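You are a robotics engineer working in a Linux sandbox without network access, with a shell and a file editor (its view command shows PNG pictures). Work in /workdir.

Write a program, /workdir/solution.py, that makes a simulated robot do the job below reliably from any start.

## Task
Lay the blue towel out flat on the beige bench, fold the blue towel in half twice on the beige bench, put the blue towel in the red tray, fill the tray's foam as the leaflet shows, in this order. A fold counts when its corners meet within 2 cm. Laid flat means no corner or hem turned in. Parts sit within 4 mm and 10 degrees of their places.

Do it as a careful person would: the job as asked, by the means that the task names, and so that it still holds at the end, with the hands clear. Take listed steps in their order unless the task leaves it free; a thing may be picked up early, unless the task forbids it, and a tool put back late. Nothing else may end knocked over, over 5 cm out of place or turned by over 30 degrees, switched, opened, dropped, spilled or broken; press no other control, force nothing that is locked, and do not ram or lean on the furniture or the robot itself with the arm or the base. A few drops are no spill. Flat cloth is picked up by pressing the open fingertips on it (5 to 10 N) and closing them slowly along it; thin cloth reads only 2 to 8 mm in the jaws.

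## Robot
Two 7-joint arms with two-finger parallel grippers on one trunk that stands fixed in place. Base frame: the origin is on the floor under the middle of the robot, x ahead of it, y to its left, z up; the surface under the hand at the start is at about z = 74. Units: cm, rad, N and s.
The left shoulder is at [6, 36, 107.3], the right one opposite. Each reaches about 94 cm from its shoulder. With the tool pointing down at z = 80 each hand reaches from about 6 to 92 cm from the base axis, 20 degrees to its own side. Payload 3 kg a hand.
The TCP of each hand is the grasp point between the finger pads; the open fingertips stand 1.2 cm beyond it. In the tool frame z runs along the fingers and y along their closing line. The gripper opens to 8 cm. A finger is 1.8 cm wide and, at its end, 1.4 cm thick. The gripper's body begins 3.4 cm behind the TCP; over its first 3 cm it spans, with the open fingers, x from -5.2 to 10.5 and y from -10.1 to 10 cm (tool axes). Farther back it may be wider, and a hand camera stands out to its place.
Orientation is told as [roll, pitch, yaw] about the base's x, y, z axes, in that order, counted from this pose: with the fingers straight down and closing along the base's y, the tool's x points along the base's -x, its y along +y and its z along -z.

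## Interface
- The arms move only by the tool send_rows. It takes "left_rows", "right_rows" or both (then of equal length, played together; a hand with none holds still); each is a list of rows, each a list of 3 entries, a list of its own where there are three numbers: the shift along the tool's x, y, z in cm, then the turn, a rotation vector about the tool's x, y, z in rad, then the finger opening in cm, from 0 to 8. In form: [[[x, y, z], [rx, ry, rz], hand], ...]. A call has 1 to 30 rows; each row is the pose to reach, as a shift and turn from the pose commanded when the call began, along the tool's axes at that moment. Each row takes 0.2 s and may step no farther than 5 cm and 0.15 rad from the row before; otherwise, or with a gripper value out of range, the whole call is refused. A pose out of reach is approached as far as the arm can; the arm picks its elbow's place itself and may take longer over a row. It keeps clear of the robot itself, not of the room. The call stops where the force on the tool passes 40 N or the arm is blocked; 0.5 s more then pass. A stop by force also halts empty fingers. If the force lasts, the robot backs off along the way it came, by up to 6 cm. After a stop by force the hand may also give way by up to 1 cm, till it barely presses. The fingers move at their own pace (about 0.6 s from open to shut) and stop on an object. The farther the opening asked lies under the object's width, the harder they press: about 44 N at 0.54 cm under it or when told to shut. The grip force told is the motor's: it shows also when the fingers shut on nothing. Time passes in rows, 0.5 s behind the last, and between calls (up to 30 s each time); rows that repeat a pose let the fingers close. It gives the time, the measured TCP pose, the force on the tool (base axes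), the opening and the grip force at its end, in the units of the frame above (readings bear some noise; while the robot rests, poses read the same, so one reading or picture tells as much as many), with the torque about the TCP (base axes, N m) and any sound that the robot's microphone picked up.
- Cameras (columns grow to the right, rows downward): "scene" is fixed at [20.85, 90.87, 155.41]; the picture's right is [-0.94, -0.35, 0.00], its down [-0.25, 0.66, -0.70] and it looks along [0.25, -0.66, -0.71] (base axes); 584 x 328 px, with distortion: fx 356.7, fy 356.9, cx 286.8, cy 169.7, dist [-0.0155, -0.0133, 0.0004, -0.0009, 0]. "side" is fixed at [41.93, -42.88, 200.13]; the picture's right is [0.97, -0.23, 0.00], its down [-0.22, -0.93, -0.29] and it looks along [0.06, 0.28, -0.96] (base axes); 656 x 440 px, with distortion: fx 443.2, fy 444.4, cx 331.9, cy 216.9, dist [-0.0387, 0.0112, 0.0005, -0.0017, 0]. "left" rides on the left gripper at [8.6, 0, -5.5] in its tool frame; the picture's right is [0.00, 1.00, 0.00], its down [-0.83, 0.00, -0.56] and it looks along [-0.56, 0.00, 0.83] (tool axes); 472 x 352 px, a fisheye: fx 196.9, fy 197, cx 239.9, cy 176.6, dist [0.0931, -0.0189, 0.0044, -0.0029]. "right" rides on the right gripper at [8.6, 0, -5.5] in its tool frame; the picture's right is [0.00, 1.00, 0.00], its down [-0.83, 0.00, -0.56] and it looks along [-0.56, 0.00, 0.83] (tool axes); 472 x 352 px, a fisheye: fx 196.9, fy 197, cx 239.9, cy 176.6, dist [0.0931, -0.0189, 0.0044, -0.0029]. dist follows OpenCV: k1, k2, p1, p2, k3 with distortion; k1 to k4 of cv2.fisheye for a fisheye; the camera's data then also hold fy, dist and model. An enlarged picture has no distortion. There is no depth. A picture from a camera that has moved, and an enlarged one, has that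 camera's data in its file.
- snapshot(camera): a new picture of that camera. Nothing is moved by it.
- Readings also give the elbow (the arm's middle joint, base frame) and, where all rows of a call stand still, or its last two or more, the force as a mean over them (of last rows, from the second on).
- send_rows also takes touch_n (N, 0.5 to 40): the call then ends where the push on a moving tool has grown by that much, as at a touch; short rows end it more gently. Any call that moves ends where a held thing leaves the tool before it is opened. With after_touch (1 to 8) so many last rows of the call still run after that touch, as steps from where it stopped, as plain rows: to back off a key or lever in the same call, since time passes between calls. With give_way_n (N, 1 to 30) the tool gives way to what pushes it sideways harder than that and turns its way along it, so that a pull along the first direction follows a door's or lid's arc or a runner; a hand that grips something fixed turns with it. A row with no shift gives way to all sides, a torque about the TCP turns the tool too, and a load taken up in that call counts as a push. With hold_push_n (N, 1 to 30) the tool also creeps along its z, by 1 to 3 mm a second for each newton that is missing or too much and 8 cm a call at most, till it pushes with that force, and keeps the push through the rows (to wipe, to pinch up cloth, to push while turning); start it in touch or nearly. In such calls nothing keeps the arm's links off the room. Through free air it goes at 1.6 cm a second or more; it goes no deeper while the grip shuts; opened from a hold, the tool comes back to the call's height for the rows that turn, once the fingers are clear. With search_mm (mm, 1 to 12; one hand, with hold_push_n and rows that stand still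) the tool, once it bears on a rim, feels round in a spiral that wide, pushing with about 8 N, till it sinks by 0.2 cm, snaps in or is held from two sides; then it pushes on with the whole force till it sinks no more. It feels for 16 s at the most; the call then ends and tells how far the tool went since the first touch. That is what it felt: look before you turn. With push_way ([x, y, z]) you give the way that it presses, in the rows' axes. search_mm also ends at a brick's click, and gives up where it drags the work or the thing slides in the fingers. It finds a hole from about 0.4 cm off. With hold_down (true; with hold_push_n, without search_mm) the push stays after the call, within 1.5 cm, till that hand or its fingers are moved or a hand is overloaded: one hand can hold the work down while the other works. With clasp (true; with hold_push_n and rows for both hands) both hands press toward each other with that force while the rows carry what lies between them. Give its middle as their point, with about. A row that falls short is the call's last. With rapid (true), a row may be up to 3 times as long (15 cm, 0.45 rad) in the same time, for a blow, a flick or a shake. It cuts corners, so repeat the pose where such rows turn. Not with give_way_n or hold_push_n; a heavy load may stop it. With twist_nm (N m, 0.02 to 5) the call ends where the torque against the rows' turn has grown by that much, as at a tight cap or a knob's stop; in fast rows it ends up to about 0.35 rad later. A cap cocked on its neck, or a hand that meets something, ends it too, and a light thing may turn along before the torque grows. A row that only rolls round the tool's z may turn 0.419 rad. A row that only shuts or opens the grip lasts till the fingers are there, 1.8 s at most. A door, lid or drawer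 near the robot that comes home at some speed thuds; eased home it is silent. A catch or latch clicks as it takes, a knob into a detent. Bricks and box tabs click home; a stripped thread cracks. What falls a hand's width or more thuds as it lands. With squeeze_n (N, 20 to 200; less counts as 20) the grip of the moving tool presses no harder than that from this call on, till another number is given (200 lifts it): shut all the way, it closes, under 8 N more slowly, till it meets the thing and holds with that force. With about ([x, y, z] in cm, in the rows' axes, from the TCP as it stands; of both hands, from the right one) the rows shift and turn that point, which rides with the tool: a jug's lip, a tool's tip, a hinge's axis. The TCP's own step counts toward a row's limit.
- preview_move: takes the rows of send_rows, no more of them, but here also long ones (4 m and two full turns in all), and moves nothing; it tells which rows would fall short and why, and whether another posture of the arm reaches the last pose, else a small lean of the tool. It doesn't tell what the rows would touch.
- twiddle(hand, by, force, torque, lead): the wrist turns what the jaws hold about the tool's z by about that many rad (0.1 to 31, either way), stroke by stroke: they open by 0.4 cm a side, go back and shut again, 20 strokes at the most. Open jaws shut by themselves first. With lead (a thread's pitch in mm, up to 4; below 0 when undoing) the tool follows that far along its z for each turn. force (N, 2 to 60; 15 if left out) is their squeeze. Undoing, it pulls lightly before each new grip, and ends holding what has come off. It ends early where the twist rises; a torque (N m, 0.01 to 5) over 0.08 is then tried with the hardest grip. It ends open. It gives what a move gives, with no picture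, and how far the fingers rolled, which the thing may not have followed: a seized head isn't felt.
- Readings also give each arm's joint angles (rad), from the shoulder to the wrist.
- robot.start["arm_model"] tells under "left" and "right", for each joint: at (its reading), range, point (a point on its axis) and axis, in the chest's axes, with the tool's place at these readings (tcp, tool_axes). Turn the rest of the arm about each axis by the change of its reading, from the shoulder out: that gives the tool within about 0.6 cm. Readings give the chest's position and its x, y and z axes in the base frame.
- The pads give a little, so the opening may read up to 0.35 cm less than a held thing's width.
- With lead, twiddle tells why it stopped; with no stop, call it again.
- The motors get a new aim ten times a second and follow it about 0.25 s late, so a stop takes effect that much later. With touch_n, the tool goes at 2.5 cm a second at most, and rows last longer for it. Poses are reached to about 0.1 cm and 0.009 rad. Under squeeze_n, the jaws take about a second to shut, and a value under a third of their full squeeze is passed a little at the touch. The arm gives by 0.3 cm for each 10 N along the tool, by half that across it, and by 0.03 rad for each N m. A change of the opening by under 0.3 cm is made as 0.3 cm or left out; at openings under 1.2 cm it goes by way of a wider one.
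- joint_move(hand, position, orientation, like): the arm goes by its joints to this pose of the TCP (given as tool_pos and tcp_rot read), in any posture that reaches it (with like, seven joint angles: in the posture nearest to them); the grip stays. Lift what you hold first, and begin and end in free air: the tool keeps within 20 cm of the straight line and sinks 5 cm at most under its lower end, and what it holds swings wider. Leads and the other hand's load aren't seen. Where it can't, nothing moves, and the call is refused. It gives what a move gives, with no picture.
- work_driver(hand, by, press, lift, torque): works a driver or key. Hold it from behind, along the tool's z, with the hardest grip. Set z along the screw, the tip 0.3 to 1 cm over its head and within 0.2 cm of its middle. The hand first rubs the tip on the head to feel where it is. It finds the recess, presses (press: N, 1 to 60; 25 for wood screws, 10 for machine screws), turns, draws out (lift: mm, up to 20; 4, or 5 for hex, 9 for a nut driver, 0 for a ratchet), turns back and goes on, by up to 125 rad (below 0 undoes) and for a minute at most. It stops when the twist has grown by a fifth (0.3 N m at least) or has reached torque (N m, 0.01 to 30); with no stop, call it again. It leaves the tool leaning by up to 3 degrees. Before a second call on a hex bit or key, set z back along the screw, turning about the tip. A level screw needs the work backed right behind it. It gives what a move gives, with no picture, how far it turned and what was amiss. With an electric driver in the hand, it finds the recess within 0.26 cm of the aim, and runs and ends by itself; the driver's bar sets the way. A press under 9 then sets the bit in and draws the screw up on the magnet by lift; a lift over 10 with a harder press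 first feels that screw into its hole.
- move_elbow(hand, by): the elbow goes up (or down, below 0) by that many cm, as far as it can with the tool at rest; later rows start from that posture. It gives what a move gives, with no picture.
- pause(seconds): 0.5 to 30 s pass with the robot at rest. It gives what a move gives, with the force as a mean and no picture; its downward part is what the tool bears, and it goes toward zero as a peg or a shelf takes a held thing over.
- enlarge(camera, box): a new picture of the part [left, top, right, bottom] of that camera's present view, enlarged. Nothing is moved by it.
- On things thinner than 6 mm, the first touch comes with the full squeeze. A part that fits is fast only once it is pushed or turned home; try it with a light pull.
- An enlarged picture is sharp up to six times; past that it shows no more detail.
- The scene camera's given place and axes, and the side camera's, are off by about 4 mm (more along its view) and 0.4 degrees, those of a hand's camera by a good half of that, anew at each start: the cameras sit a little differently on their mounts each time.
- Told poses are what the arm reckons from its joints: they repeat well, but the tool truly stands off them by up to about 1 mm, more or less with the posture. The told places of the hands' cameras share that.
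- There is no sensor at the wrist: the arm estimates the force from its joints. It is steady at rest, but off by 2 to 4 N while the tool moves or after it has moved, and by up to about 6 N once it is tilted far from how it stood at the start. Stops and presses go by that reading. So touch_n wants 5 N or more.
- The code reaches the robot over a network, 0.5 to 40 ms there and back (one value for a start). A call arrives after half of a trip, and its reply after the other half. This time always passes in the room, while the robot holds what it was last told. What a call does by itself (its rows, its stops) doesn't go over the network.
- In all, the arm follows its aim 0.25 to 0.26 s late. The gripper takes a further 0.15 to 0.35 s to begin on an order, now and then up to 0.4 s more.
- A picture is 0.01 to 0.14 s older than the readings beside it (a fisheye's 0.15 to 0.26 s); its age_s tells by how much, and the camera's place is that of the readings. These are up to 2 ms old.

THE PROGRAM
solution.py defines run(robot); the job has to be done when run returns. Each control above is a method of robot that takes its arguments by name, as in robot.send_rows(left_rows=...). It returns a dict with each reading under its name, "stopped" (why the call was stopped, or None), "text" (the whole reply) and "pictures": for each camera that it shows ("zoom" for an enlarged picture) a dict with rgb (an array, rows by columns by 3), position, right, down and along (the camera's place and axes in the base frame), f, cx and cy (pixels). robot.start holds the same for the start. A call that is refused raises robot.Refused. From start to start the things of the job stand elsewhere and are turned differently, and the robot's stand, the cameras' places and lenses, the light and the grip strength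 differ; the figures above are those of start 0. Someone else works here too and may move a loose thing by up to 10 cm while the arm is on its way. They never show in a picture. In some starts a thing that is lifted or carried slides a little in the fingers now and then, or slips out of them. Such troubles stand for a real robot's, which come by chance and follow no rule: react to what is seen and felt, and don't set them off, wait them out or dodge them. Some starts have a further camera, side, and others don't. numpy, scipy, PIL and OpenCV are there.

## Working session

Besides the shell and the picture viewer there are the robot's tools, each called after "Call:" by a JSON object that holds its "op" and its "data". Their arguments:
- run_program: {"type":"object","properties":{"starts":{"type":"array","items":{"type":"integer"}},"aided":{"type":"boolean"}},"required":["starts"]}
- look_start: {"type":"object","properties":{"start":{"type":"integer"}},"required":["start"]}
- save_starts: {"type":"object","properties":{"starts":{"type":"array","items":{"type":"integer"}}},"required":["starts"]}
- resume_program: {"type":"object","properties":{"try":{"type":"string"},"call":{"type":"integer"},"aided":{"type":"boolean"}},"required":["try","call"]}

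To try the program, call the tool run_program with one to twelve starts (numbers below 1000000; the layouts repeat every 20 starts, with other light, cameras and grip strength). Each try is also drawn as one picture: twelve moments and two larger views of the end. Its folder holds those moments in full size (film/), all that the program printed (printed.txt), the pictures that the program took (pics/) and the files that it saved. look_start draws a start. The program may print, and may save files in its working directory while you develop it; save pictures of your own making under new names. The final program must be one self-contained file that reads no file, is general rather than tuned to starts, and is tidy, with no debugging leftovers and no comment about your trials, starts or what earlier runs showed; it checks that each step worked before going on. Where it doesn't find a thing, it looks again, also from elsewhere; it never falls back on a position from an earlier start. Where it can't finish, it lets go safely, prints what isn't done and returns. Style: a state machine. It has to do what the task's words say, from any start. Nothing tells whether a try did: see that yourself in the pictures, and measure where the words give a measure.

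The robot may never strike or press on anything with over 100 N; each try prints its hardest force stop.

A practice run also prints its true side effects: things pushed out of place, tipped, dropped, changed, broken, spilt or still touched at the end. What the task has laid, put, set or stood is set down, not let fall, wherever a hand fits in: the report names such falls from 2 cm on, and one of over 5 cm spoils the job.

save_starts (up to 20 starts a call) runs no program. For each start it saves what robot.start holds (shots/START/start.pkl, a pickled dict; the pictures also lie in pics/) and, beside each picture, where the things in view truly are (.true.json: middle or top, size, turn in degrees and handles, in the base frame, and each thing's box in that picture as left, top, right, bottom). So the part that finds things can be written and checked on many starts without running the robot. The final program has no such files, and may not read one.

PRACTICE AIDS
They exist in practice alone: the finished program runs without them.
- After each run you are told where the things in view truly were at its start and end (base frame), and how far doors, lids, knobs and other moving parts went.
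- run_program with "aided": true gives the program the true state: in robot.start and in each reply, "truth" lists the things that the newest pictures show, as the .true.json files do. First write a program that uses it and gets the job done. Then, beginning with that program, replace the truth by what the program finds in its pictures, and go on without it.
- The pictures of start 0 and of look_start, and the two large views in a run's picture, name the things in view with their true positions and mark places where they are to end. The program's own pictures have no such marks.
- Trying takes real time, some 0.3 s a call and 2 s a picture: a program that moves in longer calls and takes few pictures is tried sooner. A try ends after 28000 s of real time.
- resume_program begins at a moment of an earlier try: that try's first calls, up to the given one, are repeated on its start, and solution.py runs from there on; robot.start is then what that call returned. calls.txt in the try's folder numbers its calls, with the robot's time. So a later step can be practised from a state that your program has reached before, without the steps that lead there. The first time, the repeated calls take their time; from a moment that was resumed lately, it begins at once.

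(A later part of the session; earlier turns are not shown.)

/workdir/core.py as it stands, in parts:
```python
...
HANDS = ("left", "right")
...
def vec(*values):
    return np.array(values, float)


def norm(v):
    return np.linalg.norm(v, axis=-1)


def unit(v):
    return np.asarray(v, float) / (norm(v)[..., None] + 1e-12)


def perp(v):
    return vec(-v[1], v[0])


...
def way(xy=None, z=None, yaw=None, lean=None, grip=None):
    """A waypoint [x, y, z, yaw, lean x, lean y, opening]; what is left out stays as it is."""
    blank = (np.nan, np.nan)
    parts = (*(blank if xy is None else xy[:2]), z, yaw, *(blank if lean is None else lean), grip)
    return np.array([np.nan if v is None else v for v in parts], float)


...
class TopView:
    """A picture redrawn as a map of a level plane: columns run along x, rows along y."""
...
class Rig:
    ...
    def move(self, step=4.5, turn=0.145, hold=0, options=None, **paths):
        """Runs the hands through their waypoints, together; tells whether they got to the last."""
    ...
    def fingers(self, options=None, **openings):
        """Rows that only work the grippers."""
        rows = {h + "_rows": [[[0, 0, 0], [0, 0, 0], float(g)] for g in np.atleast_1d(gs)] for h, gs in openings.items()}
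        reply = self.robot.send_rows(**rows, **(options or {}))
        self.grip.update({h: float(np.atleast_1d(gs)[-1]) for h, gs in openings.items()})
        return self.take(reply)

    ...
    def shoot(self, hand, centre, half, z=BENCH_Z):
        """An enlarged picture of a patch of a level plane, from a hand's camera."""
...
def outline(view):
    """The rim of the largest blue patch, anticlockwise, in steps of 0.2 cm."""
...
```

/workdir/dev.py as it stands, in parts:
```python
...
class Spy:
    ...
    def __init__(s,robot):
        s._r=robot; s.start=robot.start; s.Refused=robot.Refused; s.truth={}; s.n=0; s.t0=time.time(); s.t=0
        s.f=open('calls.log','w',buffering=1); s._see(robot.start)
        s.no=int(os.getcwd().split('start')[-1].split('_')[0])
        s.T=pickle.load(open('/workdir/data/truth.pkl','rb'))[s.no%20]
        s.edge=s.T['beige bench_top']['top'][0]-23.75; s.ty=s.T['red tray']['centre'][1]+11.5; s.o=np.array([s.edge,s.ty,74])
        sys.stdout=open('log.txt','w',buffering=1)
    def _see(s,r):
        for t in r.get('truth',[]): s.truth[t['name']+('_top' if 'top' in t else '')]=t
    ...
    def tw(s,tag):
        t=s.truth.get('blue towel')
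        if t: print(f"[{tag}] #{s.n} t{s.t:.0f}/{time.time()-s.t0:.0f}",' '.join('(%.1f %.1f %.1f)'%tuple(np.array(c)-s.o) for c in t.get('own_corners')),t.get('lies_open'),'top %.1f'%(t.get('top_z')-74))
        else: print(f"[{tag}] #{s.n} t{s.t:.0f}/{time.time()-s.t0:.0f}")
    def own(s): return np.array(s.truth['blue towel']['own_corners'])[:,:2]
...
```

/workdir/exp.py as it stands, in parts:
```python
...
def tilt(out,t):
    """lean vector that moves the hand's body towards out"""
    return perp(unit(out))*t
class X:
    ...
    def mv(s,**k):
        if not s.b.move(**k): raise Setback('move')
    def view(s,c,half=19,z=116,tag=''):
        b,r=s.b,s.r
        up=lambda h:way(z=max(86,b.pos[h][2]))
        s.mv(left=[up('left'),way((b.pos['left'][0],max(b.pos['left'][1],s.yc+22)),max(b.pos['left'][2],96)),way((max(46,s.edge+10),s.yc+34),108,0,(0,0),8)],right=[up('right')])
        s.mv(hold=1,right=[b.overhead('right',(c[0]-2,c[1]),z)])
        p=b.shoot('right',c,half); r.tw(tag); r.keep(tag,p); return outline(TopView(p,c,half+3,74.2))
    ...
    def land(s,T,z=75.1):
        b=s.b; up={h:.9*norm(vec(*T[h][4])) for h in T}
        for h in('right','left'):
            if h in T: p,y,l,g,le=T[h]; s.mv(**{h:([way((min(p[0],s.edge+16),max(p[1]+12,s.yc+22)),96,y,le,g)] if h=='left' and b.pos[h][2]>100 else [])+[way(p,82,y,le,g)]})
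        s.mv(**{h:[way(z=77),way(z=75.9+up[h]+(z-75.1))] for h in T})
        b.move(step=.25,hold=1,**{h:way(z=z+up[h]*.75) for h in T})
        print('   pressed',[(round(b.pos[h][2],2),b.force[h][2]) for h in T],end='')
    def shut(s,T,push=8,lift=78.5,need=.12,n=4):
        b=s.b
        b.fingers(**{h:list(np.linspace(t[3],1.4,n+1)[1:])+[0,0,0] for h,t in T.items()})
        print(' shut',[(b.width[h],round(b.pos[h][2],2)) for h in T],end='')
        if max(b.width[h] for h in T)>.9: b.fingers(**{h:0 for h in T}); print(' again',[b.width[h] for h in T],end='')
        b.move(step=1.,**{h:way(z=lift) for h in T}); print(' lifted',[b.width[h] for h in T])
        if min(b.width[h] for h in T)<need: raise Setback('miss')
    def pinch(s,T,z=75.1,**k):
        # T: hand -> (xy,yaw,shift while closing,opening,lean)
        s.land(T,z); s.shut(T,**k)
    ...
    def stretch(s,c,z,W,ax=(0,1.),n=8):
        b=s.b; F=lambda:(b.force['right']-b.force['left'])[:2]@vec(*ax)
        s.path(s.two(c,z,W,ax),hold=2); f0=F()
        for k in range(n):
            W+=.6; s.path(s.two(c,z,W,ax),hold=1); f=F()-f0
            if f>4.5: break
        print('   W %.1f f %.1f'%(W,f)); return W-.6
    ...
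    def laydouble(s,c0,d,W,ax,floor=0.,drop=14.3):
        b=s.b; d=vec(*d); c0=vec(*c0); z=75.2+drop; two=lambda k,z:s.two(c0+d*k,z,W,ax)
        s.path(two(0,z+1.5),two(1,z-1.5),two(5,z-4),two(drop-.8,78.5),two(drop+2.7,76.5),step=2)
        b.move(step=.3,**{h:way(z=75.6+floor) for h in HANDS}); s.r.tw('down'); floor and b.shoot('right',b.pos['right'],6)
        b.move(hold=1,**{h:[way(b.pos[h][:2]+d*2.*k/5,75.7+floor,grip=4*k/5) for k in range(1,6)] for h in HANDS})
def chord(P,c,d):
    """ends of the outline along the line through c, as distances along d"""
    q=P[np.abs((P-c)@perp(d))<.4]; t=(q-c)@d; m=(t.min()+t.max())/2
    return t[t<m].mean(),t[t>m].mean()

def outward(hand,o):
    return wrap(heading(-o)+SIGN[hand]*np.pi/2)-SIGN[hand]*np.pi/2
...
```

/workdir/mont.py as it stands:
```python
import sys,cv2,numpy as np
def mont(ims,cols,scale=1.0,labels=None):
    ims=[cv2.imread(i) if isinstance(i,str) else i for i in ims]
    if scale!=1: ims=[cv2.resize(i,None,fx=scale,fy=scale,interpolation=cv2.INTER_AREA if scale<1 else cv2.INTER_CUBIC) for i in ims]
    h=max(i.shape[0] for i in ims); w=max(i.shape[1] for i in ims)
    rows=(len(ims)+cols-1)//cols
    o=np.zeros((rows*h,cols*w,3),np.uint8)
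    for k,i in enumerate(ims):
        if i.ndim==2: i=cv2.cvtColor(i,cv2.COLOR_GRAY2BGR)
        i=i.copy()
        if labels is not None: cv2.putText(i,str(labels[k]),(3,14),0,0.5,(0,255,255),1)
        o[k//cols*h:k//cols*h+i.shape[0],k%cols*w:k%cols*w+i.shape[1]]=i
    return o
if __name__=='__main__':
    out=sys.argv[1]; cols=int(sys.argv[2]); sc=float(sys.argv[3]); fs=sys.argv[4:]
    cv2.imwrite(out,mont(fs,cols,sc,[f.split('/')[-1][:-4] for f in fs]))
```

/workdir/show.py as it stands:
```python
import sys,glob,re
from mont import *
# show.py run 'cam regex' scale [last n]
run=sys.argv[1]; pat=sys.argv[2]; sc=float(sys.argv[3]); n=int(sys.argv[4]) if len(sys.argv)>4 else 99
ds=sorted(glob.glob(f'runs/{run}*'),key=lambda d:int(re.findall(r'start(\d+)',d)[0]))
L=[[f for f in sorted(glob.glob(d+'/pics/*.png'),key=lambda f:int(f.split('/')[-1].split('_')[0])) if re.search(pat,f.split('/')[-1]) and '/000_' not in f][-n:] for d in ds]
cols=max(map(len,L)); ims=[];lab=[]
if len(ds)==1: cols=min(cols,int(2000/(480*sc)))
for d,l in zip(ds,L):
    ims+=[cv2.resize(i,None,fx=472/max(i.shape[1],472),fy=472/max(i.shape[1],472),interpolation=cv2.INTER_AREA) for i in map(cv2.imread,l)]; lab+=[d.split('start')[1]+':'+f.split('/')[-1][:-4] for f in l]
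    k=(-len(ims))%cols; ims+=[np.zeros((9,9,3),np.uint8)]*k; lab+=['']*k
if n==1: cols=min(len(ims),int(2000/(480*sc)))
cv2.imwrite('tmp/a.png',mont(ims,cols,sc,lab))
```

View /workdir/tmp/a.png

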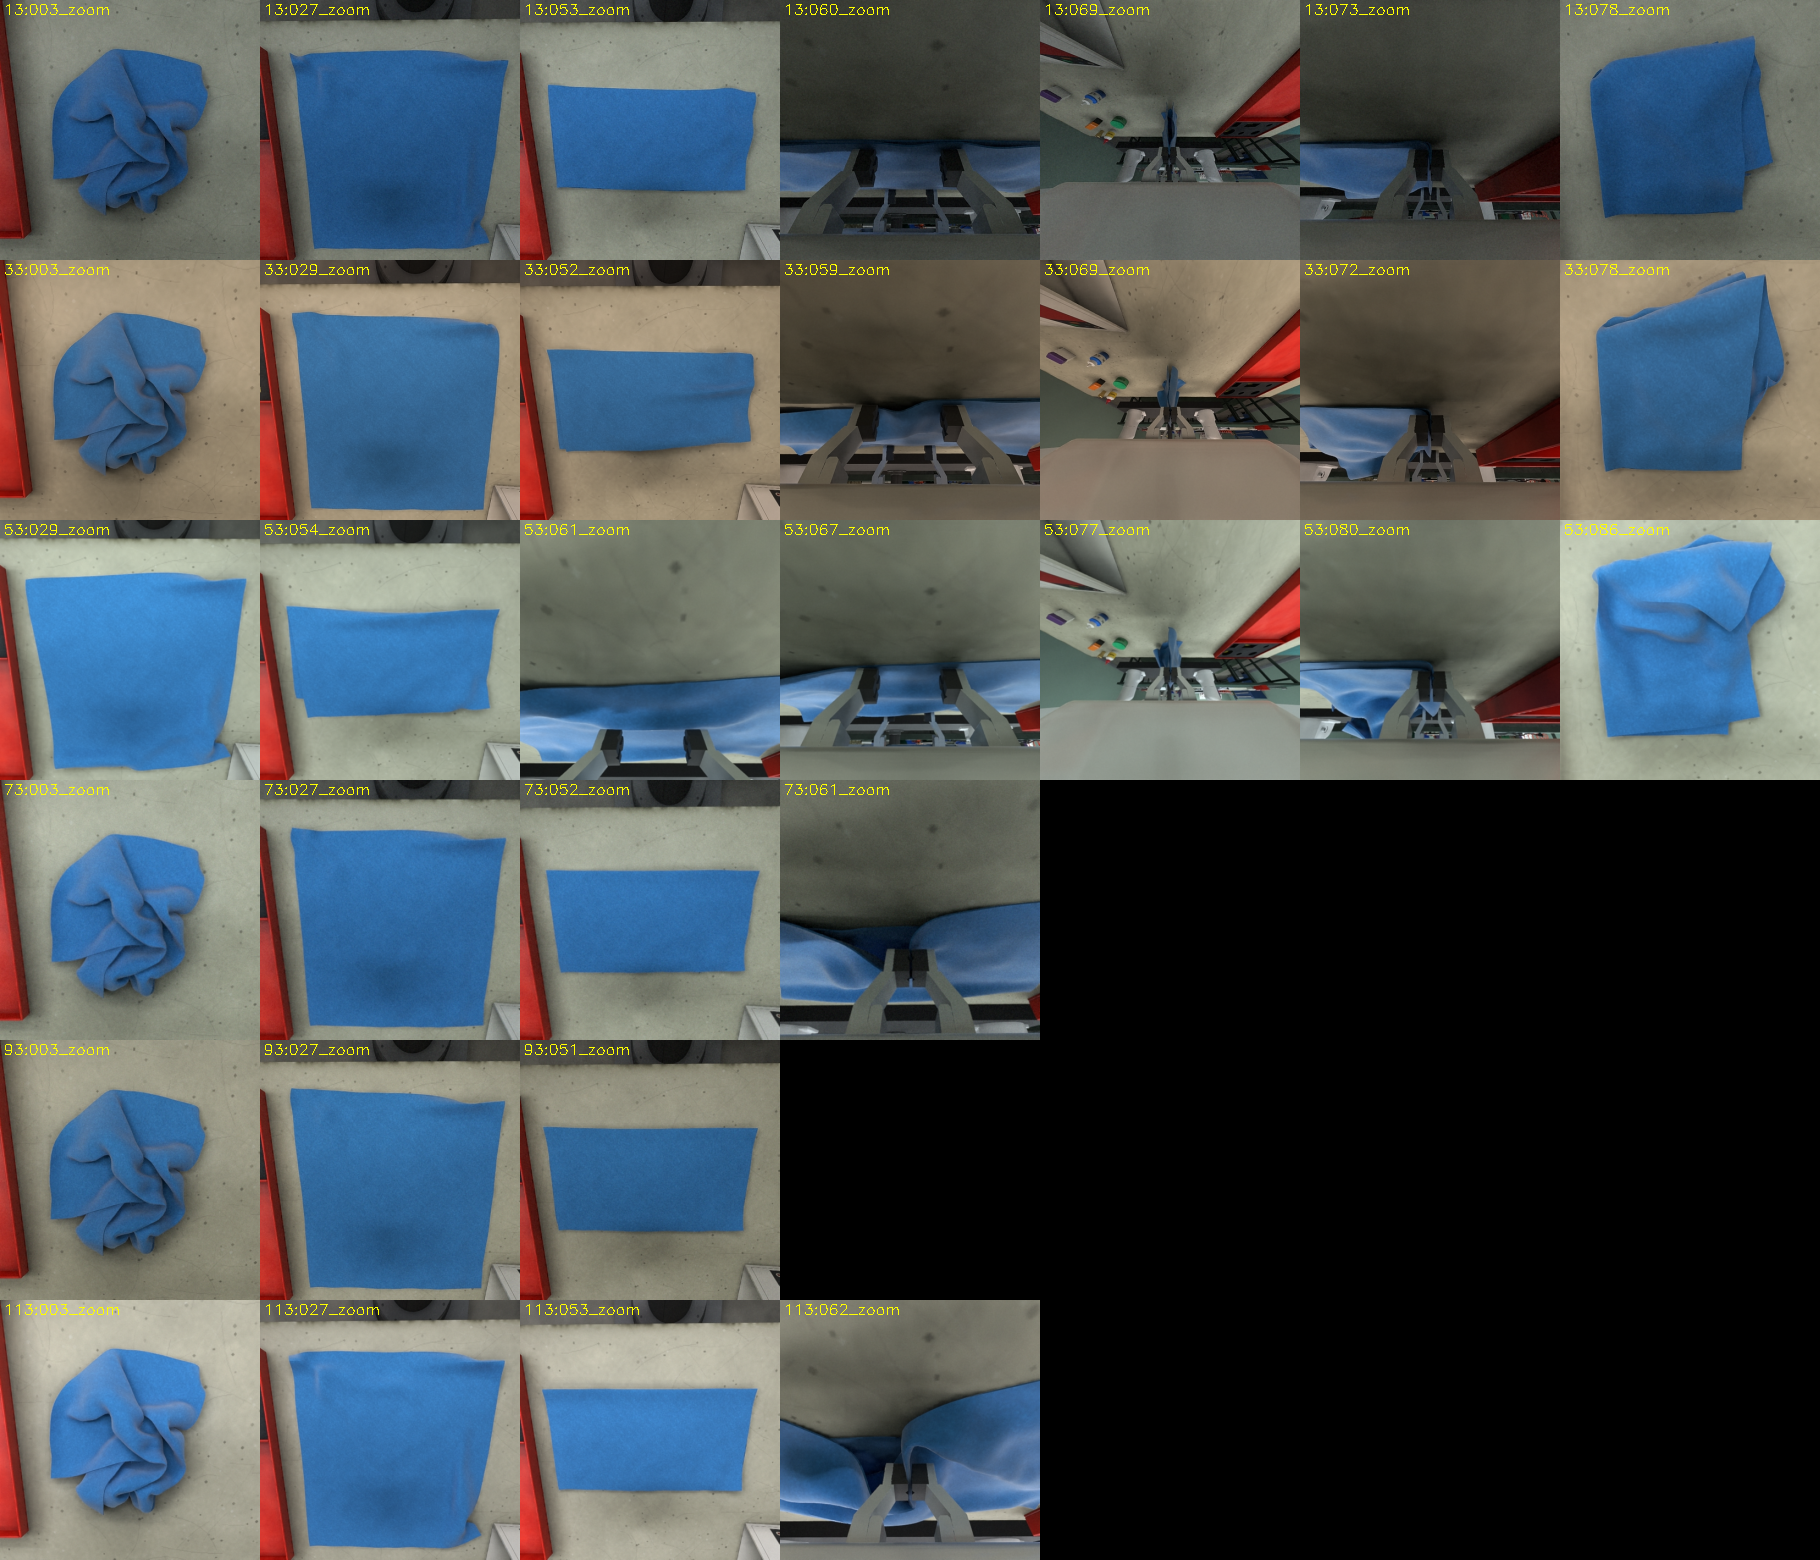

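```bash
cd /workdir; cat >> exp.py <<'EOF'
def variant(V):
    import os
    p='/workdir/tmp/count'; n=int(open(p).read()); open(p,'w').write(str(n+1)); print('variant',n,V[n%len(V)]); return V[n%len(V)]
def stripframe(P):
    ex,ey=vec(1,0),vec(0,1)
    c=(P.min(0)+P.max(0))/2; m=[c+ex*k+ey*np.mean(chord(P,c+ex*k,ey)) for k in(-5,5)]; c=(m[0]+m[1])/2
    e=[c+ey*k+ex*chord(P,c+ey*k,ex)[0] for k in(-10,10)]; al=unit(e[1]-e[0]); ax=-perp(al); a0,a1=chord(P,c,ax)
    return c+ax*a1,c+ax*a0,ax,al
EOF
python - <<'EOF'
s=open('/workdir/dev.py').read()
s=s.replace("s.no=int(os.getcwd().split('start')[-1].split('_')[0])","s.no=int(re.findall(r'start(\\d+)',os.getcwd())[-1])")
open('/workdir/dev.py','w').write(s)
EOF
ls runs | grep 009; grep -n . runs/018_start93/calls.txt | sed -n 37,41p; echo 0 > tmp/count
cat > solution.py <<'EOF'
import sys
sys.path.insert(0,'/workdir')
from exp import *
VAR=[dict(k='drag',D=6),dict(k='obl',a=.8,g=5.5),dict(k='obl',a=1.57,g=4.6),dict(k='pull'),dict(k='drape')]
def run(robot):
    try: go(X(robot))
    except Setback as e: print('ABORT',e)
def go(s):
    b,r,edge,two,path=s.b,s.r,s.edge,s.two,s.path; v=variant(VAR); s.yc-=1
    ex,ey,O=vec(1,0),vec(0,1),vec(0,0)
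    c=vec(edge+16,s.yc+1); P=outline(TopView(b.shoot('right',c,19),c,22,74.3)); E,C,ax,al=stripframe(P); r.tw('start')
    A,B='right','left'; yaws={A:outward(A,ax),B:outward(B,-ax)}; out={A:.2,B:.2}; Z=75.2
    def sweep(h,p,line,g,z,n=5,**o): # close with the inner finger standing
        b.move(hold=3,**{h:[way(p+line*(g/2)*k/n,z,grip=g*(1-k/n)) for k in range(1,n+1)]},**o)
    if v['k']=='drape':
        g=5.5;T={h:(p+al*(chord(P,p,al)[1]+.6-g/2),yaws[h],O,g,tilt(ax*k,.1)+tilt(al,.05)) for h,p,k in((A,E-ax*1.4,1),(B,C+ax*1.4,-1))}
        s.land(T,75.15); b.move(hold=3,**{h:[way(T[h][0]-al*g/2*k/5,b.pos[h][2],grip=g*(1-k/5)) for k in range(1,6)] for h in T}); print([b.width[h] for h in T])
        W=norm(b.pos['left']-b.pos['right']); y0=s.yc+6; t=lambda y,z:two((c[0],y0-y),z,W,-ex,out={A:.3,B:.15})
        path(t(2,100),t(0,107)); r.tw('hang')
        path(t(0,105),t(1,102),t(7,98),t(19,87),t(19,89),step=2.5); r.tw('half')
        xf=y0-r.own()[:,1].max(); path(t(xf+14,88),t(xf+11.5,85.5),t(xf+7.5,79),t(xf+4.4,76.8),step=2); b.shoot('right',b.pos['right'],6); r.tw('down')
        b.move(hold=1,**{h:[way(b.pos[h][:2]+ey*2.5*k/5,76.3,grip=5*k/5) for k in range(1,6)] for h in HANDS}); cf=vec(c[0],y0-8)
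    else:
        s.mv(right=way((edge+28,s.yc-16),95,yaws[A],(0,0),5))
        s.pinch({B:(C+ax*1.,yaws[B],O,4.4,tilt(-ax,.15))},Z,lift=76.2); pB=b.pos[B][:2]
        if v['k']=='drag':
            p=E-ax*1.3; s.land({A:(p,yaws[A],O,4.6,tilt(ax,.1))},75.35); z=b.pos[A][2]; D=v['D']; n=8
            b.move(hold=3,**{A:[way(p,z)]*2+[way(p-ax*D*k/n,z,grip=4.6*max(0,1-(k)/n)) for k in range(1,n+1)],B:[way(pB-ax*.6),way(pB-ax*1.2)]+[way(pB-ax*(1.2+D*k/n)) for k in range(1,n+1)]})
        elif v['k']=='pull':
            s.mv(**{B:way(pB-ax*1.6)}); T={A:(E-ax*.9,yaws[A],O,4.6,tilt(ax,.3))}; s.land(T,75.15); b.shoot(A,E,4); r.tw('pulled'); s.shut(T,lift=76.5)
        else:
            a,g=v['a'],v['g']; s.mv(**{B:way(z=76.6,lean=tilt(-ax,.3))}); line=al*np.cos(a)-ax*np.sin(a); p=E+ax*(.5+.9*np.cos(a))+line*g/2-al*(.8*np.cos(a))
            s.land({A:(p,yaws[A]-a,O,g,tilt(-line,.05))},75.15); sweep(A,p,line,g,b.pos[A][2]); b.shoot(A,E,4)
            if a<1: s.mv(**{A:way(z=76.6,yaw=yaws[A],lean=tilt(ax,.2))})
        print('widths',b.width)
        s.mv(**{h:way(z=80) for h in HANDS})
        W=norm((b.pos['left']-b.pos['right'])[:2]); print('W',W,b.width); c=(b.pos['left']+b.pos['right'])[:2]/2; c0=c+ey*7
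        path(two(c,86,W,-ax),step=2.5); path(two(c0,93,W,-ex),hold=2); b.shoot(A,b.pos[A],10,84); r.tw('up')
        s.laydouble(c0,-ey,W,-ex,floor=.5,drop=14.5); cf=c0-ey*9
    P=s.view(cf,13,105,tag='fold2')
EOF
```

```text
009_start13
37:37 83.5 s send_rows
38:38 86.6 s send_rows
39:39 86.6 s enlarge
40:40 91.8 s send_rows
41:41 93.9 s send_rows
```

Call:
{"op": "resume_program", "data": {"try": "runs/018_start93", "call": 38, "aided": true}}

```text
start 93: the program crashed; ended at 87 s after 0 calls; force stops 0; side effects: none; picture: runs/019_start93/film.png
truly, at the start (base frame, cm): blue towel middle [61.5, -11.7, 75.9], its own corners [[65.2, -10.1, 74.1], [70.9, -15.6, 75.6], [65.6, -23.0, 75.1], [52.7, -3.4, 74.1]], 31% lying open; beige bench top [59.7, -7.0, 74.0], turned -90.0 degrees; red tray top [63.0, -39.0, 74.4], turned -90.0 degrees; grease tin middle [50.2, 22.5, 75.8], turned 7.0 degrees; oil bottle middle [42.0, 32.1, 78.3], turned -12.0 degrees; threadlock bottle middle [61.6, 21.7, 77.5], turned 20.0 degrees; bit case middle [49.5, 34.5, 76.1], turned -66.0 degrees; earplug case middle [62.0, 33.5, 76.0], turned 24.0 degrees; air coupling middle [41.5, 38.9, 76.1], turned 105.0 degrees; leaflet middle [75.8, 31.4, 88.3], turned -94.0 degrees; red tray middle [56.5, -39.0, 75.5], turned -90.0 degrees
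truly, at the end (base frame, cm): blue towel middle [52.5, -7.4, 74.2], its own corners [[60.4, 9.3, 75.2], [60.5, -24.1, 74.3], [59.9, -24.2, 74.1], [60.2, 9.0, 74.9]], 49% lying open; beige bench top [59.7, -7.0, 74.0], turned -90.0 degrees; red tray top [63.0, -39.0, 74.4], turned -90.0 degrees; grease tin middle [50.2, 22.5, 75.8], turned 7.0 degrees; oil bottle middle [42.0, 32.1, 78.3], turned -12.0 degrees; threadlock bottle middle [61.6, 21.7, 77.5], turned 20.0 degrees; bit case middle [49.5, 34.5, 76.1], turned -66.0 degrees; earplug case middle [62.0, 33.5, 76.0], turned 24.0 degrees; air coupling middle [41.5, 38.9, 76.1], turned 105.0 degrees; leaflet middle [75.8, 31.4, 88.3], turned -94.0 degrees; red tray middle [56.5, -39.0, 75.5], turned -90.0 degrees
Traceback (most recent call last):
  File "solution.py", line 6, in run
    try: go(X(robot))
            ~^^^^^^^
  File "/workdir/exp.py", line 9, in __init__
    s.r=r=Spy(robot); s.b=Rig(r); s.edge,s.ty=r.edge,r.ty; s.yc=s.ty+20
                          ~~~^^^
  File "/workdir/core.py", line 106, in __init__
    cam, back = dict(robot.start["pictures"][h]), self.axes[h].T
                     ~~~~~~~~~~~~~~~~~~~~~~~^^^
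KeyError: 'left'
```

```bash
cd /workdir; ls runs | tail -3; cat runs/019*/log.txt | cut -c1-200
```

```text
018_start73
018_start93
019_start93
```

```bash
cd /workdir; python - <<'EOF'
s=open('/workdir/dev.py').read()
s=s.replace("        sys.stdout=open","""        if 'left' not in s.start.get('pictures',{}) or 'right' not in s.start['pictures']:
            s.start=dict(s.start); s.start['pictures']={}
            for c in('left','right'): q=robot.snapshot(camera=c); s._see(q); s.start['pictures'].update(q['pictures'])
            s.start.setdefault('arm_model',pickle.load(open('/workdir/shots/0/start.pkl','rb'))['arm_model'])
        sys.stdout=open""")
open('/workdir/dev.py','w').write(s)
EOF
echo 0 > tmp/count
```

```text
(no output)
```

Call:
{"op": "resume_program", "data": {"try": "runs/018_start93", "call": 38, "aided": true}}

```text
start 93: the program ran to its end; ended at 128 s after 24 calls; force stops 0; side effects: none; picture: runs/020_start93/film.png
truly, at the start (base frame, cm): blue towel middle [61.5, -11.7, 75.9], its own corners [[65.2, -10.1, 74.1], [70.9, -15.6, 75.6], [65.6, -23.0, 75.1], [52.7, -3.4, 74.1]], 31% lying open; beige bench top [59.7, -7.0, 74.0], turned -90.0 degrees; red tray top [63.0, -39.0, 74.4], turned -90.0 degrees; grease tin middle [50.2, 22.5, 75.8], turned 7.0 degrees; oil bottle middle [42.0, 32.1, 78.3], turned -12.0 degrees; threadlock bottle middle [61.6, 21.7, 77.5], turned 20.0 degrees; bit case middle [49.5, 34.5, 76.1], turned -66.0 degrees; earplug case middle [62.0, 33.5, 76.0], turned 24.0 degrees; air coupling middle [41.5, 38.9, 76.1], turned 105.0 degrees; leaflet middle [75.8, 31.4, 88.3], turned -94.0 degrees; red tray middle [56.5, -39.0, 75.5], turned -90.0 degrees
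truly, at the end (base frame, cm): blue towel middle [42.9, -9.4, 75.0], its own corners [[52.5, -2.7, 74.4], [51.6, -3.8, 74.4], [49.0, -4.3, 74.2], [47.9, -0.7, 75.8]], 28% lying open; beige bench top [59.7, -7.0, 74.0], turned -90.0 degrees; red tray top [63.0, -39.0, 74.4], turned -90.0 degrees; grease tin middle [50.2, 22.5, 75.8], turned 7.0 degrees; oil bottle middle [42.0, 32.1, 78.3], turned -12.0 degrees; threadlock bottle middle [61.6, 21.7, 77.5], turned 20.0 degrees; bit case middle [49.5, 34.5, 76.1], turned -66.0 degrees; earplug case middle [62.0, 33.5, 76.0], turned 24.0 degrees; air coupling middle [41.5, 38.9, 76.1], turned 105.0 degrees; red tray middle [56.5, -39.0, 75.5], turned -90.0 degrees; leaflet middle [75.8, 31.4, 88.3], turned -94.0 degrees
```

```bash
cd /workdir; ls runs | tail -1; cat runs/020*/log.txt | cut -c1-200
```

```text
020_start93
variant 0 {'k': 'drag', 'D': 6}
[start] #1 t0/4 (24.4 36.8 1.2) (24.5 3.4 0.3) (23.9 3.3 0.1) (24.2 36.5 0.9) 0.49 top 1.2
   pressed [(75.5, 3.2)] shut [(0.2, 75.49)] lifted [0.2]
   pressed [(75.58, 7.2)]widths {'left': 0.2, 'right': 0.22}
W 15.450012944978399 {'left': 0.2, 'right': 0.22}
[up] #15 t113/161 (16.5 30.4 2.8) (17.0 25.9 2.6) (13.3 23.6 0.1) (12.8 31.0 0.7) 0.12 top 19.3
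[down] #17 t118/195 (16.4 24.7 0.7) (15.5 23.7 0.7) (13.0 23.1 0.2) (11.9 26.7 2.0) 0.27 top 3.1
[fold2] #22 t128/230 (16.5 24.8 0.4) (15.6 23.7 0.4) (13.0 23.2 0.2) (11.9 26.8 1.8) 0.28 top 3.2
```

Call:
{"op": "resume_program", "data": {"try": "runs/018_start93", "call": 38, "aided": true}}

```text
start 93: the program ran to its end; ended at 129 s after 27 calls; force stops 0; side effects: none; picture: runs/021_start93/film.png
truly, at the start (base frame, cm): blue towel middle [61.5, -11.7, 75.9], its own corners [[65.2, -10.1, 74.1], [70.9, -15.6, 75.6], [65.6, -23.0, 75.1], [52.7, -3.4, 74.1]], 31% lying open; beige bench top [59.7, -7.0, 74.0], turned -90.0 degrees; red tray top [63.0, -39.0, 74.4], turned -90.0 degrees; grease tin middle [50.2, 22.5, 75.8], turned 7.0 degrees; oil bottle middle [42.0, 32.1, 78.3], turned -12.0 degrees; threadlock bottle middle [61.6, 21.7, 77.5], turned 20.0 degrees; bit case middle [49.5, 34.5, 76.1], turned -66.0 degrees; earplug case middle [62.0, 33.5, 76.0], turned 24.0 degrees; air coupling middle [41.5, 38.9, 76.1], turned 105.0 degrees; leaflet middle [75.8, 31.4, 88.3], turned -94.0 degrees; red tray middle [56.5, -39.0, 75.5], turned -90.0 degrees
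truly, at the end (base frame, cm): blue towel middle [50.2, -8.4, 75.2], its own corners [[61.5, -3.7, 74.1], [58.9, -5.8, 74.1], [50.8, -5.9, 74.1], [51.7, 3.4, 75.5]], 30% lying open; beige bench top [59.7, -7.0, 74.0], turned -90.0 degrees; red tray top [63.0, -39.0, 74.4], turned -90.0 degrees; grease tin middle [50.2, 22.5, 75.8], turned 7.0 degrees; oil bottle middle [42.0, 32.1, 78.3], turned -12.0 degrees; threadlock bottle middle [61.6, 21.7, 77.5], turned 20.0 degrees; bit case middle [49.5, 34.5, 76.1], turned -66.0 degrees; earplug case middle [62.0, 33.5, 76.0], turned 24.0 degrees; air coupling middle [41.5, 38.9, 76.1], turned 105.0 degrees; leaflet middle [75.8, 31.4, 88.3], turned -94.0 degrees; red tray middle [56.5, -39.0, 75.5], turned -90.0 degrees
```

Call:
{"op": "resume_program", "data": {"try": "runs/018_start93", "call": 38, "aided": true}}

```text
start 93: the program ran to its end; ended at 113 s after 17 calls; force stops 1, the hardest at 40 N; side effects: shift towel is still touched; picture: runs/022_start93/film.png
truly, at the start (base frame, cm): blue towel middle [61.5, -11.7, 75.9], its own corners [[65.2, -10.1, 74.1], [70.9, -15.6, 75.6], [65.6, -23.0, 75.1], [52.7, -3.4, 74.1]], 31% lying open; beige bench top [59.7, -7.0, 74.0], turned -90.0 degrees; red tray top [63.0, -39.0, 74.4], turned -90.0 degrees; grease tin middle [50.2, 22.5, 75.8], turned 7.0 degrees; oil bottle middle [42.0, 32.1, 78.3], turned -12.0 degrees; threadlock bottle middle [61.6, 21.7, 77.5], turned 20.0 degrees; bit case middle [49.5, 34.5, 76.1], turned -66.0 degrees; earplug case middle [62.0, 33.5, 76.0], turned 24.0 degrees; air coupling middle [41.5, 38.9, 76.1], turned 105.0 degrees; leaflet middle [75.8, 31.4, 88.3], turned -94.0 degrees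; red tray middle [56.5, -39.0, 75.5], turned -90.0 degrees
truly, at the end (base frame, cm): blue towel middle [51.9, -8.0, 78.2], its own corners [[60.9, 0.7, 74.8], [59.8, -17.0, 74.4], [59.3, -18.3, 74.2], [60.7, 1.2, 74.8]], 30% lying open; beige bench top [59.7, -7.0, 74.0], turned -90.0 degrees; red tray top [63.0, -39.0, 74.4], turned -90.0 degrees; grease tin middle [50.2, 22.5, 75.8], turned 7.0 degrees; oil bottle middle [42.0, 32.1, 78.3], turned -12.0 degrees; threadlock bottle middle [61.6, 21.7, 77.5], turned 20.0 degrees; bit case middle [49.5, 34.5, 76.1], turned -66.0 degrees; earplug case middle [62.0, 33.5, 76.0], turned 24.0 degrees; air coupling middle [41.5, 38.9, 76.1], turned 105.0 degrees; red tray middle [56.5, -39.0, 75.5], turned -90.0 degrees; leaflet middle [75.8, 31.4, 88.3], turned -94.0 degrees
```

Call:
{"op": "resume_program", "data": {"try": "runs/018_start93", "call": 38, "aided": true}}

```text
start 93: the program ran to its end; ended at 129 s after 27 calls; force stops 0; side effects: none; picture: runs/023_start93/film.png
truly, at the start (base frame, cm): blue towel middle [61.5, -11.7, 75.9], its own corners [[65.2, -10.1, 74.1], [70.9, -15.6, 75.6], [65.6, -23.0, 75.1], [52.7, -3.4, 74.1]], 31% lying open; beige bench top [59.7, -7.0, 74.0], turned -90.0 degrees; red tray top [63.0, -39.0, 74.4], turned -90.0 degrees; grease tin middle [50.2, 22.5, 75.8], turned 7.0 degrees; oil bottle middle [42.0, 32.1, 78.3], turned -12.0 degrees; threadlock bottle middle [61.6, 21.7, 77.5], turned 20.0 degrees; bit case middle [49.5, 34.5, 76.1], turned -66.0 degrees; earplug case middle [62.0, 33.5, 76.0], turned 24.0 degrees; air coupling middle [41.5, 38.9, 76.1], turned 105.0 degrees; leaflet middle [75.8, 31.4, 88.3], turned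 -94.0 degrees; red tray middle [56.5, -39.0, 75.5], turned -90.0 degrees
truly, at the end (base frame, cm): blue towel middle [47.6, -9.4, 75.1], its own corners [[56.0, -0.8, 74.1], [59.7, -4.9, 74.1], [47.4, -8.4, 74.1], [43.6, 2.3, 75.3]], 32% lying open; beige bench top [59.7, -7.0, 74.0], turned -90.0 degrees; red tray top [63.0, -39.0, 74.4], turned -90.0 degrees; grease tin middle [50.2, 22.5, 75.8], turned 7.0 degrees; oil bottle middle [42.0, 32.1, 78.3], turned -12.0 degrees; threadlock bottle middle [61.6, 21.7, 77.5], turned 20.0 degrees; bit case middle [49.5, 34.5, 76.1], turned -66.0 degrees; earplug case middle [62.0, 33.5, 76.0], turned 24.0 degrees; air coupling middle [41.5, 38.9, 76.1], turned 105.0 degrees; red tray middle [56.5, -39.0, 75.5], turned -90.0 degrees; leaflet middle [75.8, 31.4, 88.3], turned -94.0 degrees
```

Call:
{"op": "resume_program", "data": {"try": "runs/018_start93", "call": 38, "aided": true}}

```text
start 93: the program ran to its end; ended at 94 s after 5 calls; force stops 0; side effects: none; picture: runs/024_start93/film.png
truly, at the start (base frame, cm): blue towel middle [61.5, -11.7, 75.9], its own corners [[65.2, -10.1, 74.1], [70.9, -15.6, 75.6], [65.6, -23.0, 75.1], [52.7, -3.4, 74.1]], 31% lying open; beige bench top [59.7, -7.0, 74.0], turned -90.0 degrees; red tray top [63.0, -39.0, 74.4], turned -90.0 degrees; grease tin middle [50.2, 22.5, 75.8], turned 7.0 degrees; oil bottle middle [42.0, 32.1, 78.3], turned -12.0 degrees; threadlock bottle middle [61.6, 21.7, 77.5], turned 20.0 degrees; bit case middle [49.5, 34.5, 76.1], turned -66.0 degrees; earplug case middle [62.0, 33.5, 76.0], turned 24.0 degrees; air coupling middle [41.5, 38.9, 76.1], turned 105.0 degrees; leaflet middle [75.8, 31.4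, 88.3], turned -94.0 degrees; red tray middle [56.5, -39.0, 75.5], turned -90.0 degrees
truly, at the end (base frame, cm): blue towel middle [52.5, -7.4, 74.2], its own corners [[60.4, 9.3, 75.2], [60.5, -24.1, 74.3], [59.9, -24.2, 74.1], [60.2, 9.0, 74.9]], 49% lying open; beige bench top [59.7, -7.0, 74.0], turned -90.0 degrees; red tray top [63.0, -39.0, 74.4], turned -90.0 degrees; grease tin middle [50.2, 22.5, 75.8], turned 7.0 degrees; oil bottle middle [42.0, 32.1, 78.3], turned -12.0 degrees; threadlock bottle middle [61.6, 21.7, 77.5], turned 20.0 degrees; bit case middle [49.5, 34.5, 76.1], turned -66.0 degrees; earplug case middle [62.0, 33.5, 76.0], turned 24.0 degrees; air coupling middle [41.5, 38.9, 76.1], turned 105.0 degrees; leaflet middle [75.8, 31.4, 88.3], turned -94.0 degrees
```

```bash
cd /workdir; cat runs/02[1-4]*/log.txt | grep -v '^\[start' | cut -c1-200; python show.py '02[0-4]' 'zoom' 0.6 5
```

```text
variant 1 {'k': 'obl', 'a': 0.8, 'g': 5.5}
   pressed [(75.51, 2.6)] shut [(0.2, 75.5)] lifted [0.2]
   pressed [(75.51, 8.0)]  !!12 right hand: row 4 (row 4: the arm would meet the other arm; short by 0.5 cm and 0.0 rad)
widths {'left': 0.2, 'right': 0.26}
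W 13.662448536042135 {'left': 0.2, 'right': 0.26}
[up] #18 t114/169 (25.6 31.6 6.0) (24.0 28.1 3.2) (14.9 21.7 0.1) (17.8 33.1 0.9) 0.15 top 19.5
[down] #20 t118/202 (25.5 23.1 0.1) (22.9 21.6 0.1) (14.8 21.6 0.1) (15.8 31.1 1.4) 0.28 top 4.1
[fold2] #25 t129/237 (25.5 23.8 0.1) (22.9 21.7 0.1) (14.8 21.6 0.1) (15.8 30.9 1.5) 0.3 top 4.0
variant 2 {'k': 'obl', 'a': 1.57, 'g': 4.6}
   pressed [(75.51, 2.6)] shut [(0.2, 75.5)] lifted [0.2]
   pressed [(75.41, 4.3)]  !!12 right hand: row 5 (row 5: the arm would meet the other arm; short by 0.3 cm and 0.0 rad)
widths {'left': 0.2, 'right': 0.7}
W 12.950756734646818 {'left': 0.2, 'right': 0.66}
  !!15 left hand: row 3 (row 3: the arm would meet the other arm; short by 1.1 cm and 0.0 rad) / stopped in row 3 (left hand):  limit at 40 N
ABORT move
variant 3 {'k': 'pull'}
   pressed [(75.51, 2.8)] shut [(0.2, 75.5)] lifted [0.2]
   pressed [(75.49, 2.9)][pulled] #12 t108/81 (22.3 35.6 1.3) (22.2 4.4 0.4) (22.1 4.3 0.2) (22.6 35.6 1.3) 0.47 top 2.7
 shut [(0.13, 75.48)] lifted [0.13]
widths {'left': 0.2, 'right': 0.13}
W 16.33004898951623 {'left': 0.2, 'right': 0.13}
[up] #18 t114/115 (21.1 29.7 1.6) (24.2 24.8 5.7) (11.4 19.2 0.4) (14.1 29.9 1.4) 0.14 top 19.7
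[down] #20 t119/144 (19.9 26.8 0.1) (23.6 22.7 0.1) (11.4 19.1 0.2) (7.8 29.8 1.2) 0.31 top 3.9
[fold2] #25 t129/170 (20.0 26.7 0.1) (23.8 22.6 0.1) (11.4 19.1 0.1) (7.6 29.8 1.3) 0.32 top 3.8
variant 4 {'k': 'drape'}
  !!3 left hand: row 8 (row 8: the arm would meet the other arm; short by 3.8 cm and 0.0 rad)
ABORT move
```

View /workdir/tmp/a.png

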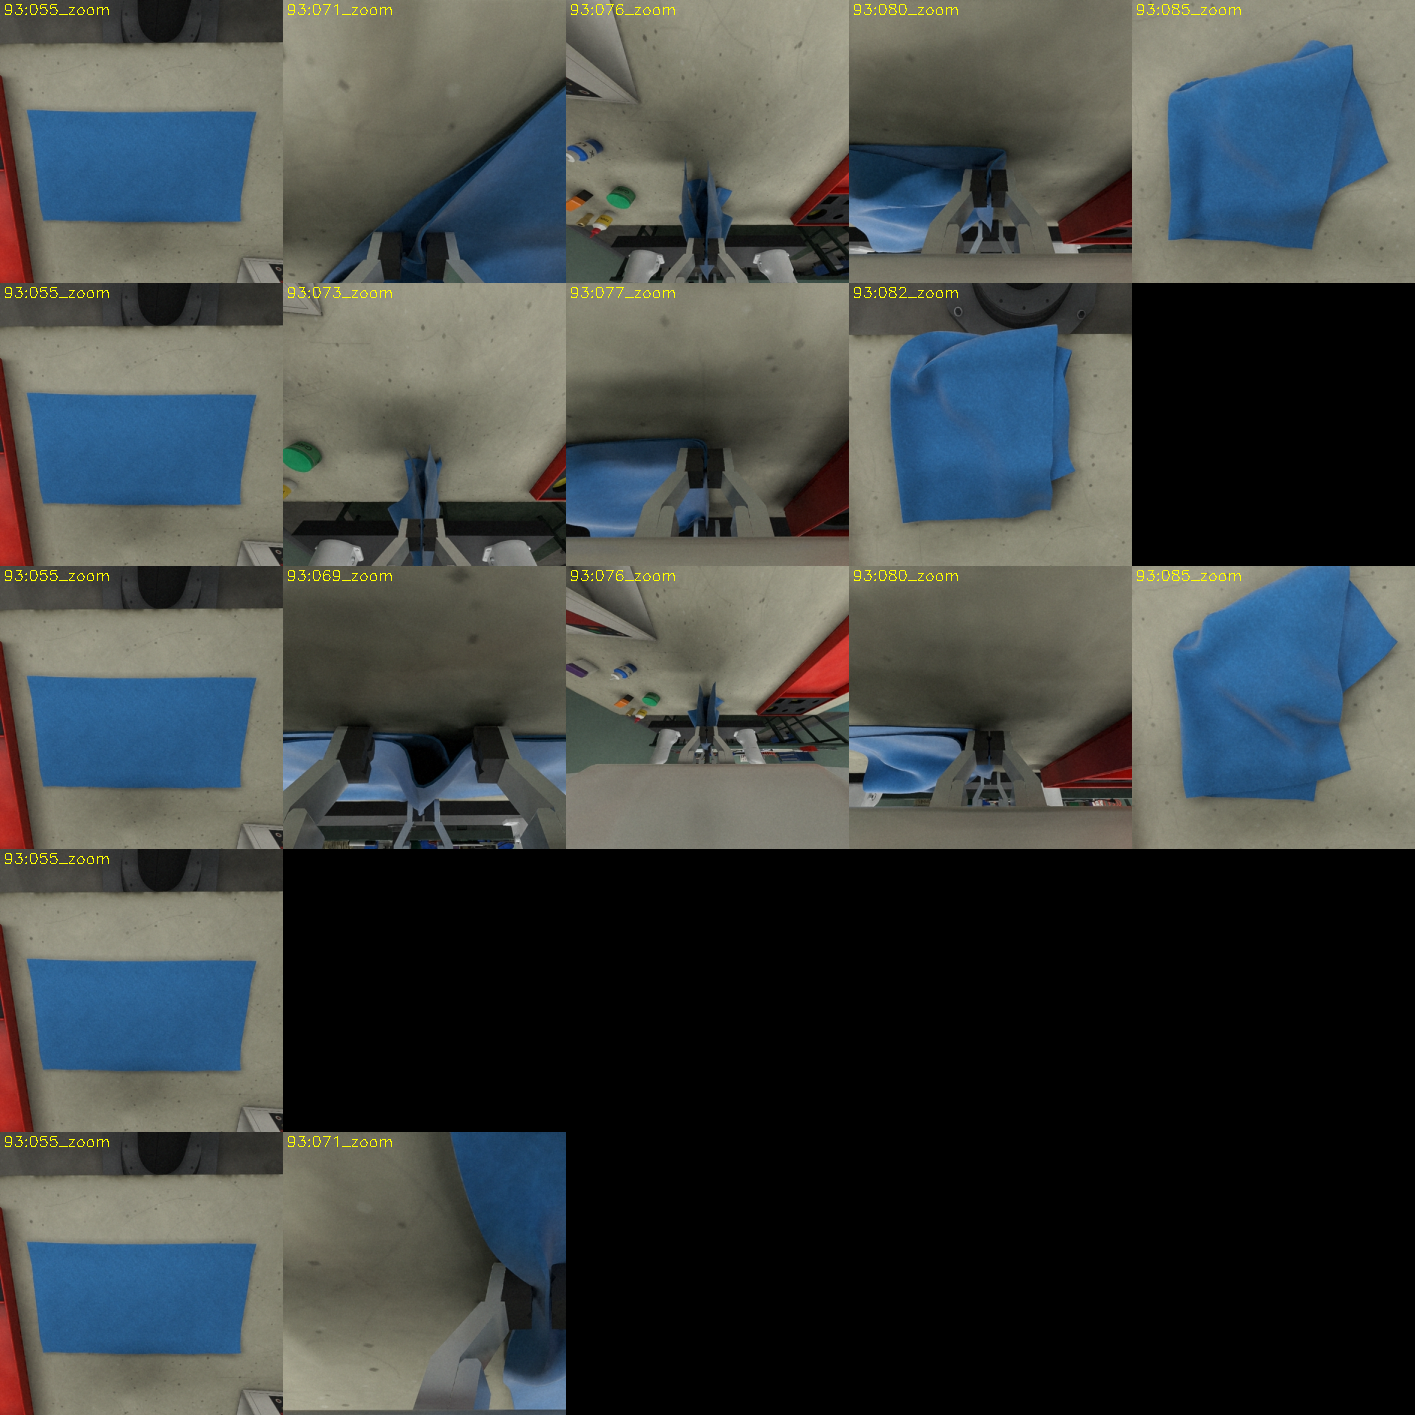

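```bash
cd /workdir; echo 0 > tmp/count
cat > solution.py <<'EOF'
import sys
sys.path.insert(0,'/workdir')
from exp import *
VAR=[dict(g=8,zb=76.2,zp=75.9),dict(g=5.5,zb=76.2,zp=75.35)]
def run(robot):
    try: go(X(robot))
    except Setback as e: print('ABORT',e)
def go(s):
    b,r,edge,two,path=s.b,s.r,s.edge,s.two,s.path; v=variant(VAR); s.yc-=1
    ex,ey,O=vec(1,0),vec(0,1),vec(0,0)
    c=vec(edge+16,s.yc+1); P=outline(TopView(b.shoot('right',c,19),c,22,74.3)); E,C,ax,al=stripframe(P); r.tw('start')
    A,B='right','left'; yaws={A:outward(A,ax),B:outward(B,-ax)}; Z=75.15
    s.mv(right=way(E+ax*3,82,yaws[A],tilt(ax,.15),8))
    s.pinch({B:(C+ax*1.2,yaws[B],O,v['g'],tilt(-ax,.15))},Z,lift=v['zb'],n=6); pB=b.pos[B][:2]
    for k in(0,2,4):
        s.mv(step=1,hold=1,**{B:way(pB-ax*k),A:way(E+ax*(1-k),80)}); b.shoot(A,E-ax*k,5,75); r.tw('pull%d'%k)
    p=b.pos[B][:2]+ax*13.9
    s.mv(**{A:[way(p,80,grip=7),way(z=76.3)]}); b.move(step=.25,hold=1,**{A:way(z=v['zp'])}); b.shoot(A,p,4,75)
    b.fingers(**{A:[5.5,4,2.7,1.4,0,0,0]}); b.shoot(A,p,4,75); print('widths',b.width); r.tw('shut')
    s.mv(**{h:way(z=80) for h in HANDS})
    W=norm((b.pos['left']-b.pos['right'])[:2]); print('W',W,b.width); c=(b.pos['left']+b.pos['right'])[:2]/2; c0=c+ey*7+ex*5
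    path(two(c,86,W,-ax),step=2.5); path(two(c0,93,W,-ex)); W=s.stretch(c0,93,W,-ex,n=3); b.shoot(A,b.pos[A],10,84); r.tw('up')
    s.laydouble(c0,-ey,W,-ex,floor=.5,drop=13.5); cf=c0-ey*9
    P=s.view(cf,13,105,tag='fold2')
EOF
```

```text
(no output)
```

Call:
{"op": "resume_program", "data": {"try": "runs/018_start93", "call": 38, "aided": true}}

```text
start 93: the program ran to its end; ended at 121 s after 27 calls; force stops 0; side effects: shift towel is still touched; picture: runs/025_start93/film.png
truly, at the start (base frame, cm): blue towel middle [61.5, -11.7, 75.9], its own corners [[65.2, -10.1, 74.1], [70.9, -15.6, 75.6], [65.6, -23.0, 75.1], [52.7, -3.4, 74.1]], 31% lying open; beige bench top [59.7, -7.0, 74.0], turned -90.0 degrees; red tray top [63.0, -39.0, 74.4], turned -90.0 degrees; grease tin middle [50.2, 22.5, 75.8], turned 7.0 degrees; oil bottle middle [42.0, 32.1, 78.3], turned -12.0 degrees; threadlock bottle middle [61.6, 21.7, 77.5], turned 20.0 degrees; bit case middle [49.5, 34.5, 76.1], turned -66.0 degrees; earplug case middle [62.0, 33.5, 76.0], turned 24.0 degrees; air coupling middle [41.5, 38.9, 76.1], turned 105.0 degrees; leaflet middle [75.8, 31.4, 88.3], turned -94.0 degrees; red tray middle [56.5, -39.0, 75.5], turned -90.0 degrees
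truly, at the end (base frame, cm): blue towel middle [52.8, -3.4, 78.3], its own corners [[60.8, 3.2, 74.7], [61.0, -0.8, 74.1], [57.8, -1.6, 74.1], [60.4, 2.7, 74.6]], 18% lying open; beige bench top [59.7, -7.0, 74.0], turned -90.0 degrees; red tray top [63.0, -39.0, 74.4], turned -90.0 degrees; grease tin middle [50.2, 22.5, 75.8], turned 7.0 degrees; oil bottle middle [42.0, 32.1, 78.3], turned -12.0 degrees; threadlock bottle middle [61.6, 21.7, 77.5], turned 20.0 degrees; bit case middle [49.5, 34.5, 76.1], turned -66.0 degrees; earplug case middle [62.0, 33.5, 76.0], turned 24.0 degrees; air coupling middle [41.5, 38.9, 76.1], turned 105.0 degrees; red tray middle [56.5, -39.0, 75.5], turned -90.0 degrees; leaflet middle [75.8, 31.4, 88.3], turned -94.0 degrees
```

Call:
{"op": "resume_program", "data": {"try": "runs/018_start93", "call": 38, "aided": true}}

```text
start 93: the program ran to its end; ended at 132 s after 27 calls; force stops 0; side effects: shift towel is still touched; picture: runs/026_start93/film.png
truly, at the start (base frame, cm): blue towel middle [61.5, -11.7, 75.9], its own corners [[65.2, -10.1, 74.1], [70.9, -15.6, 75.6], [65.6, -23.0, 75.1], [52.7, -3.4, 74.1]], 31% lying open; beige bench top [59.7, -7.0, 74.0], turned -90.0 degrees; red tray top [63.0, -39.0, 74.4], turned -90.0 degrees; grease tin middle [50.2, 22.5, 75.8], turned 7.0 degrees; oil bottle middle [42.0, 32.1, 78.3], turned -12.0 degrees; threadlock bottle middle [61.6, 21.7, 77.5], turned 20.0 degrees; bit case middle [49.5, 34.5, 76.1], turned -66.0 degrees; earplug case middle [62.0, 33.5, 76.0], turned 24.0 degrees; air coupling middle [41.5, 38.9, 76.1], turned 105.0 degrees; leaflet middle [75.8, 31.4, 88.3], turned -94.0 degrees; red tray middle [56.5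, -39.0, 75.5], turned -90.0 degrees
truly, at the end (base frame, cm): blue towel middle [53.7, -8.7, 75.8], its own corners [[63.8, -2.9, 74.1], [61.3, -11.4, 74.1], [61.3, -6.1, 74.1], [60.1, -0.2, 75.2]], 22% lying open; beige bench top [59.7, -7.0, 74.0], turned -90.0 degrees; red tray top [63.0, -39.0, 74.4], turned -90.0 degrees; grease tin middle [50.2, 22.5, 75.8], turned 7.0 degrees; oil bottle middle [42.0, 32.1, 78.3], turned -12.0 degrees; threadlock bottle middle [61.6, 21.7, 77.5], turned 20.0 degrees; bit case middle [49.5, 34.5, 76.1], turned -66.0 degrees; earplug case middle [62.0, 33.5, 76.0], turned 24.0 degrees; air coupling middle [41.5, 38.9, 76.1], turned 105.0 degrees; red tray middle [56.5, -39.0, 75.5], turned -90.0 degrees
```

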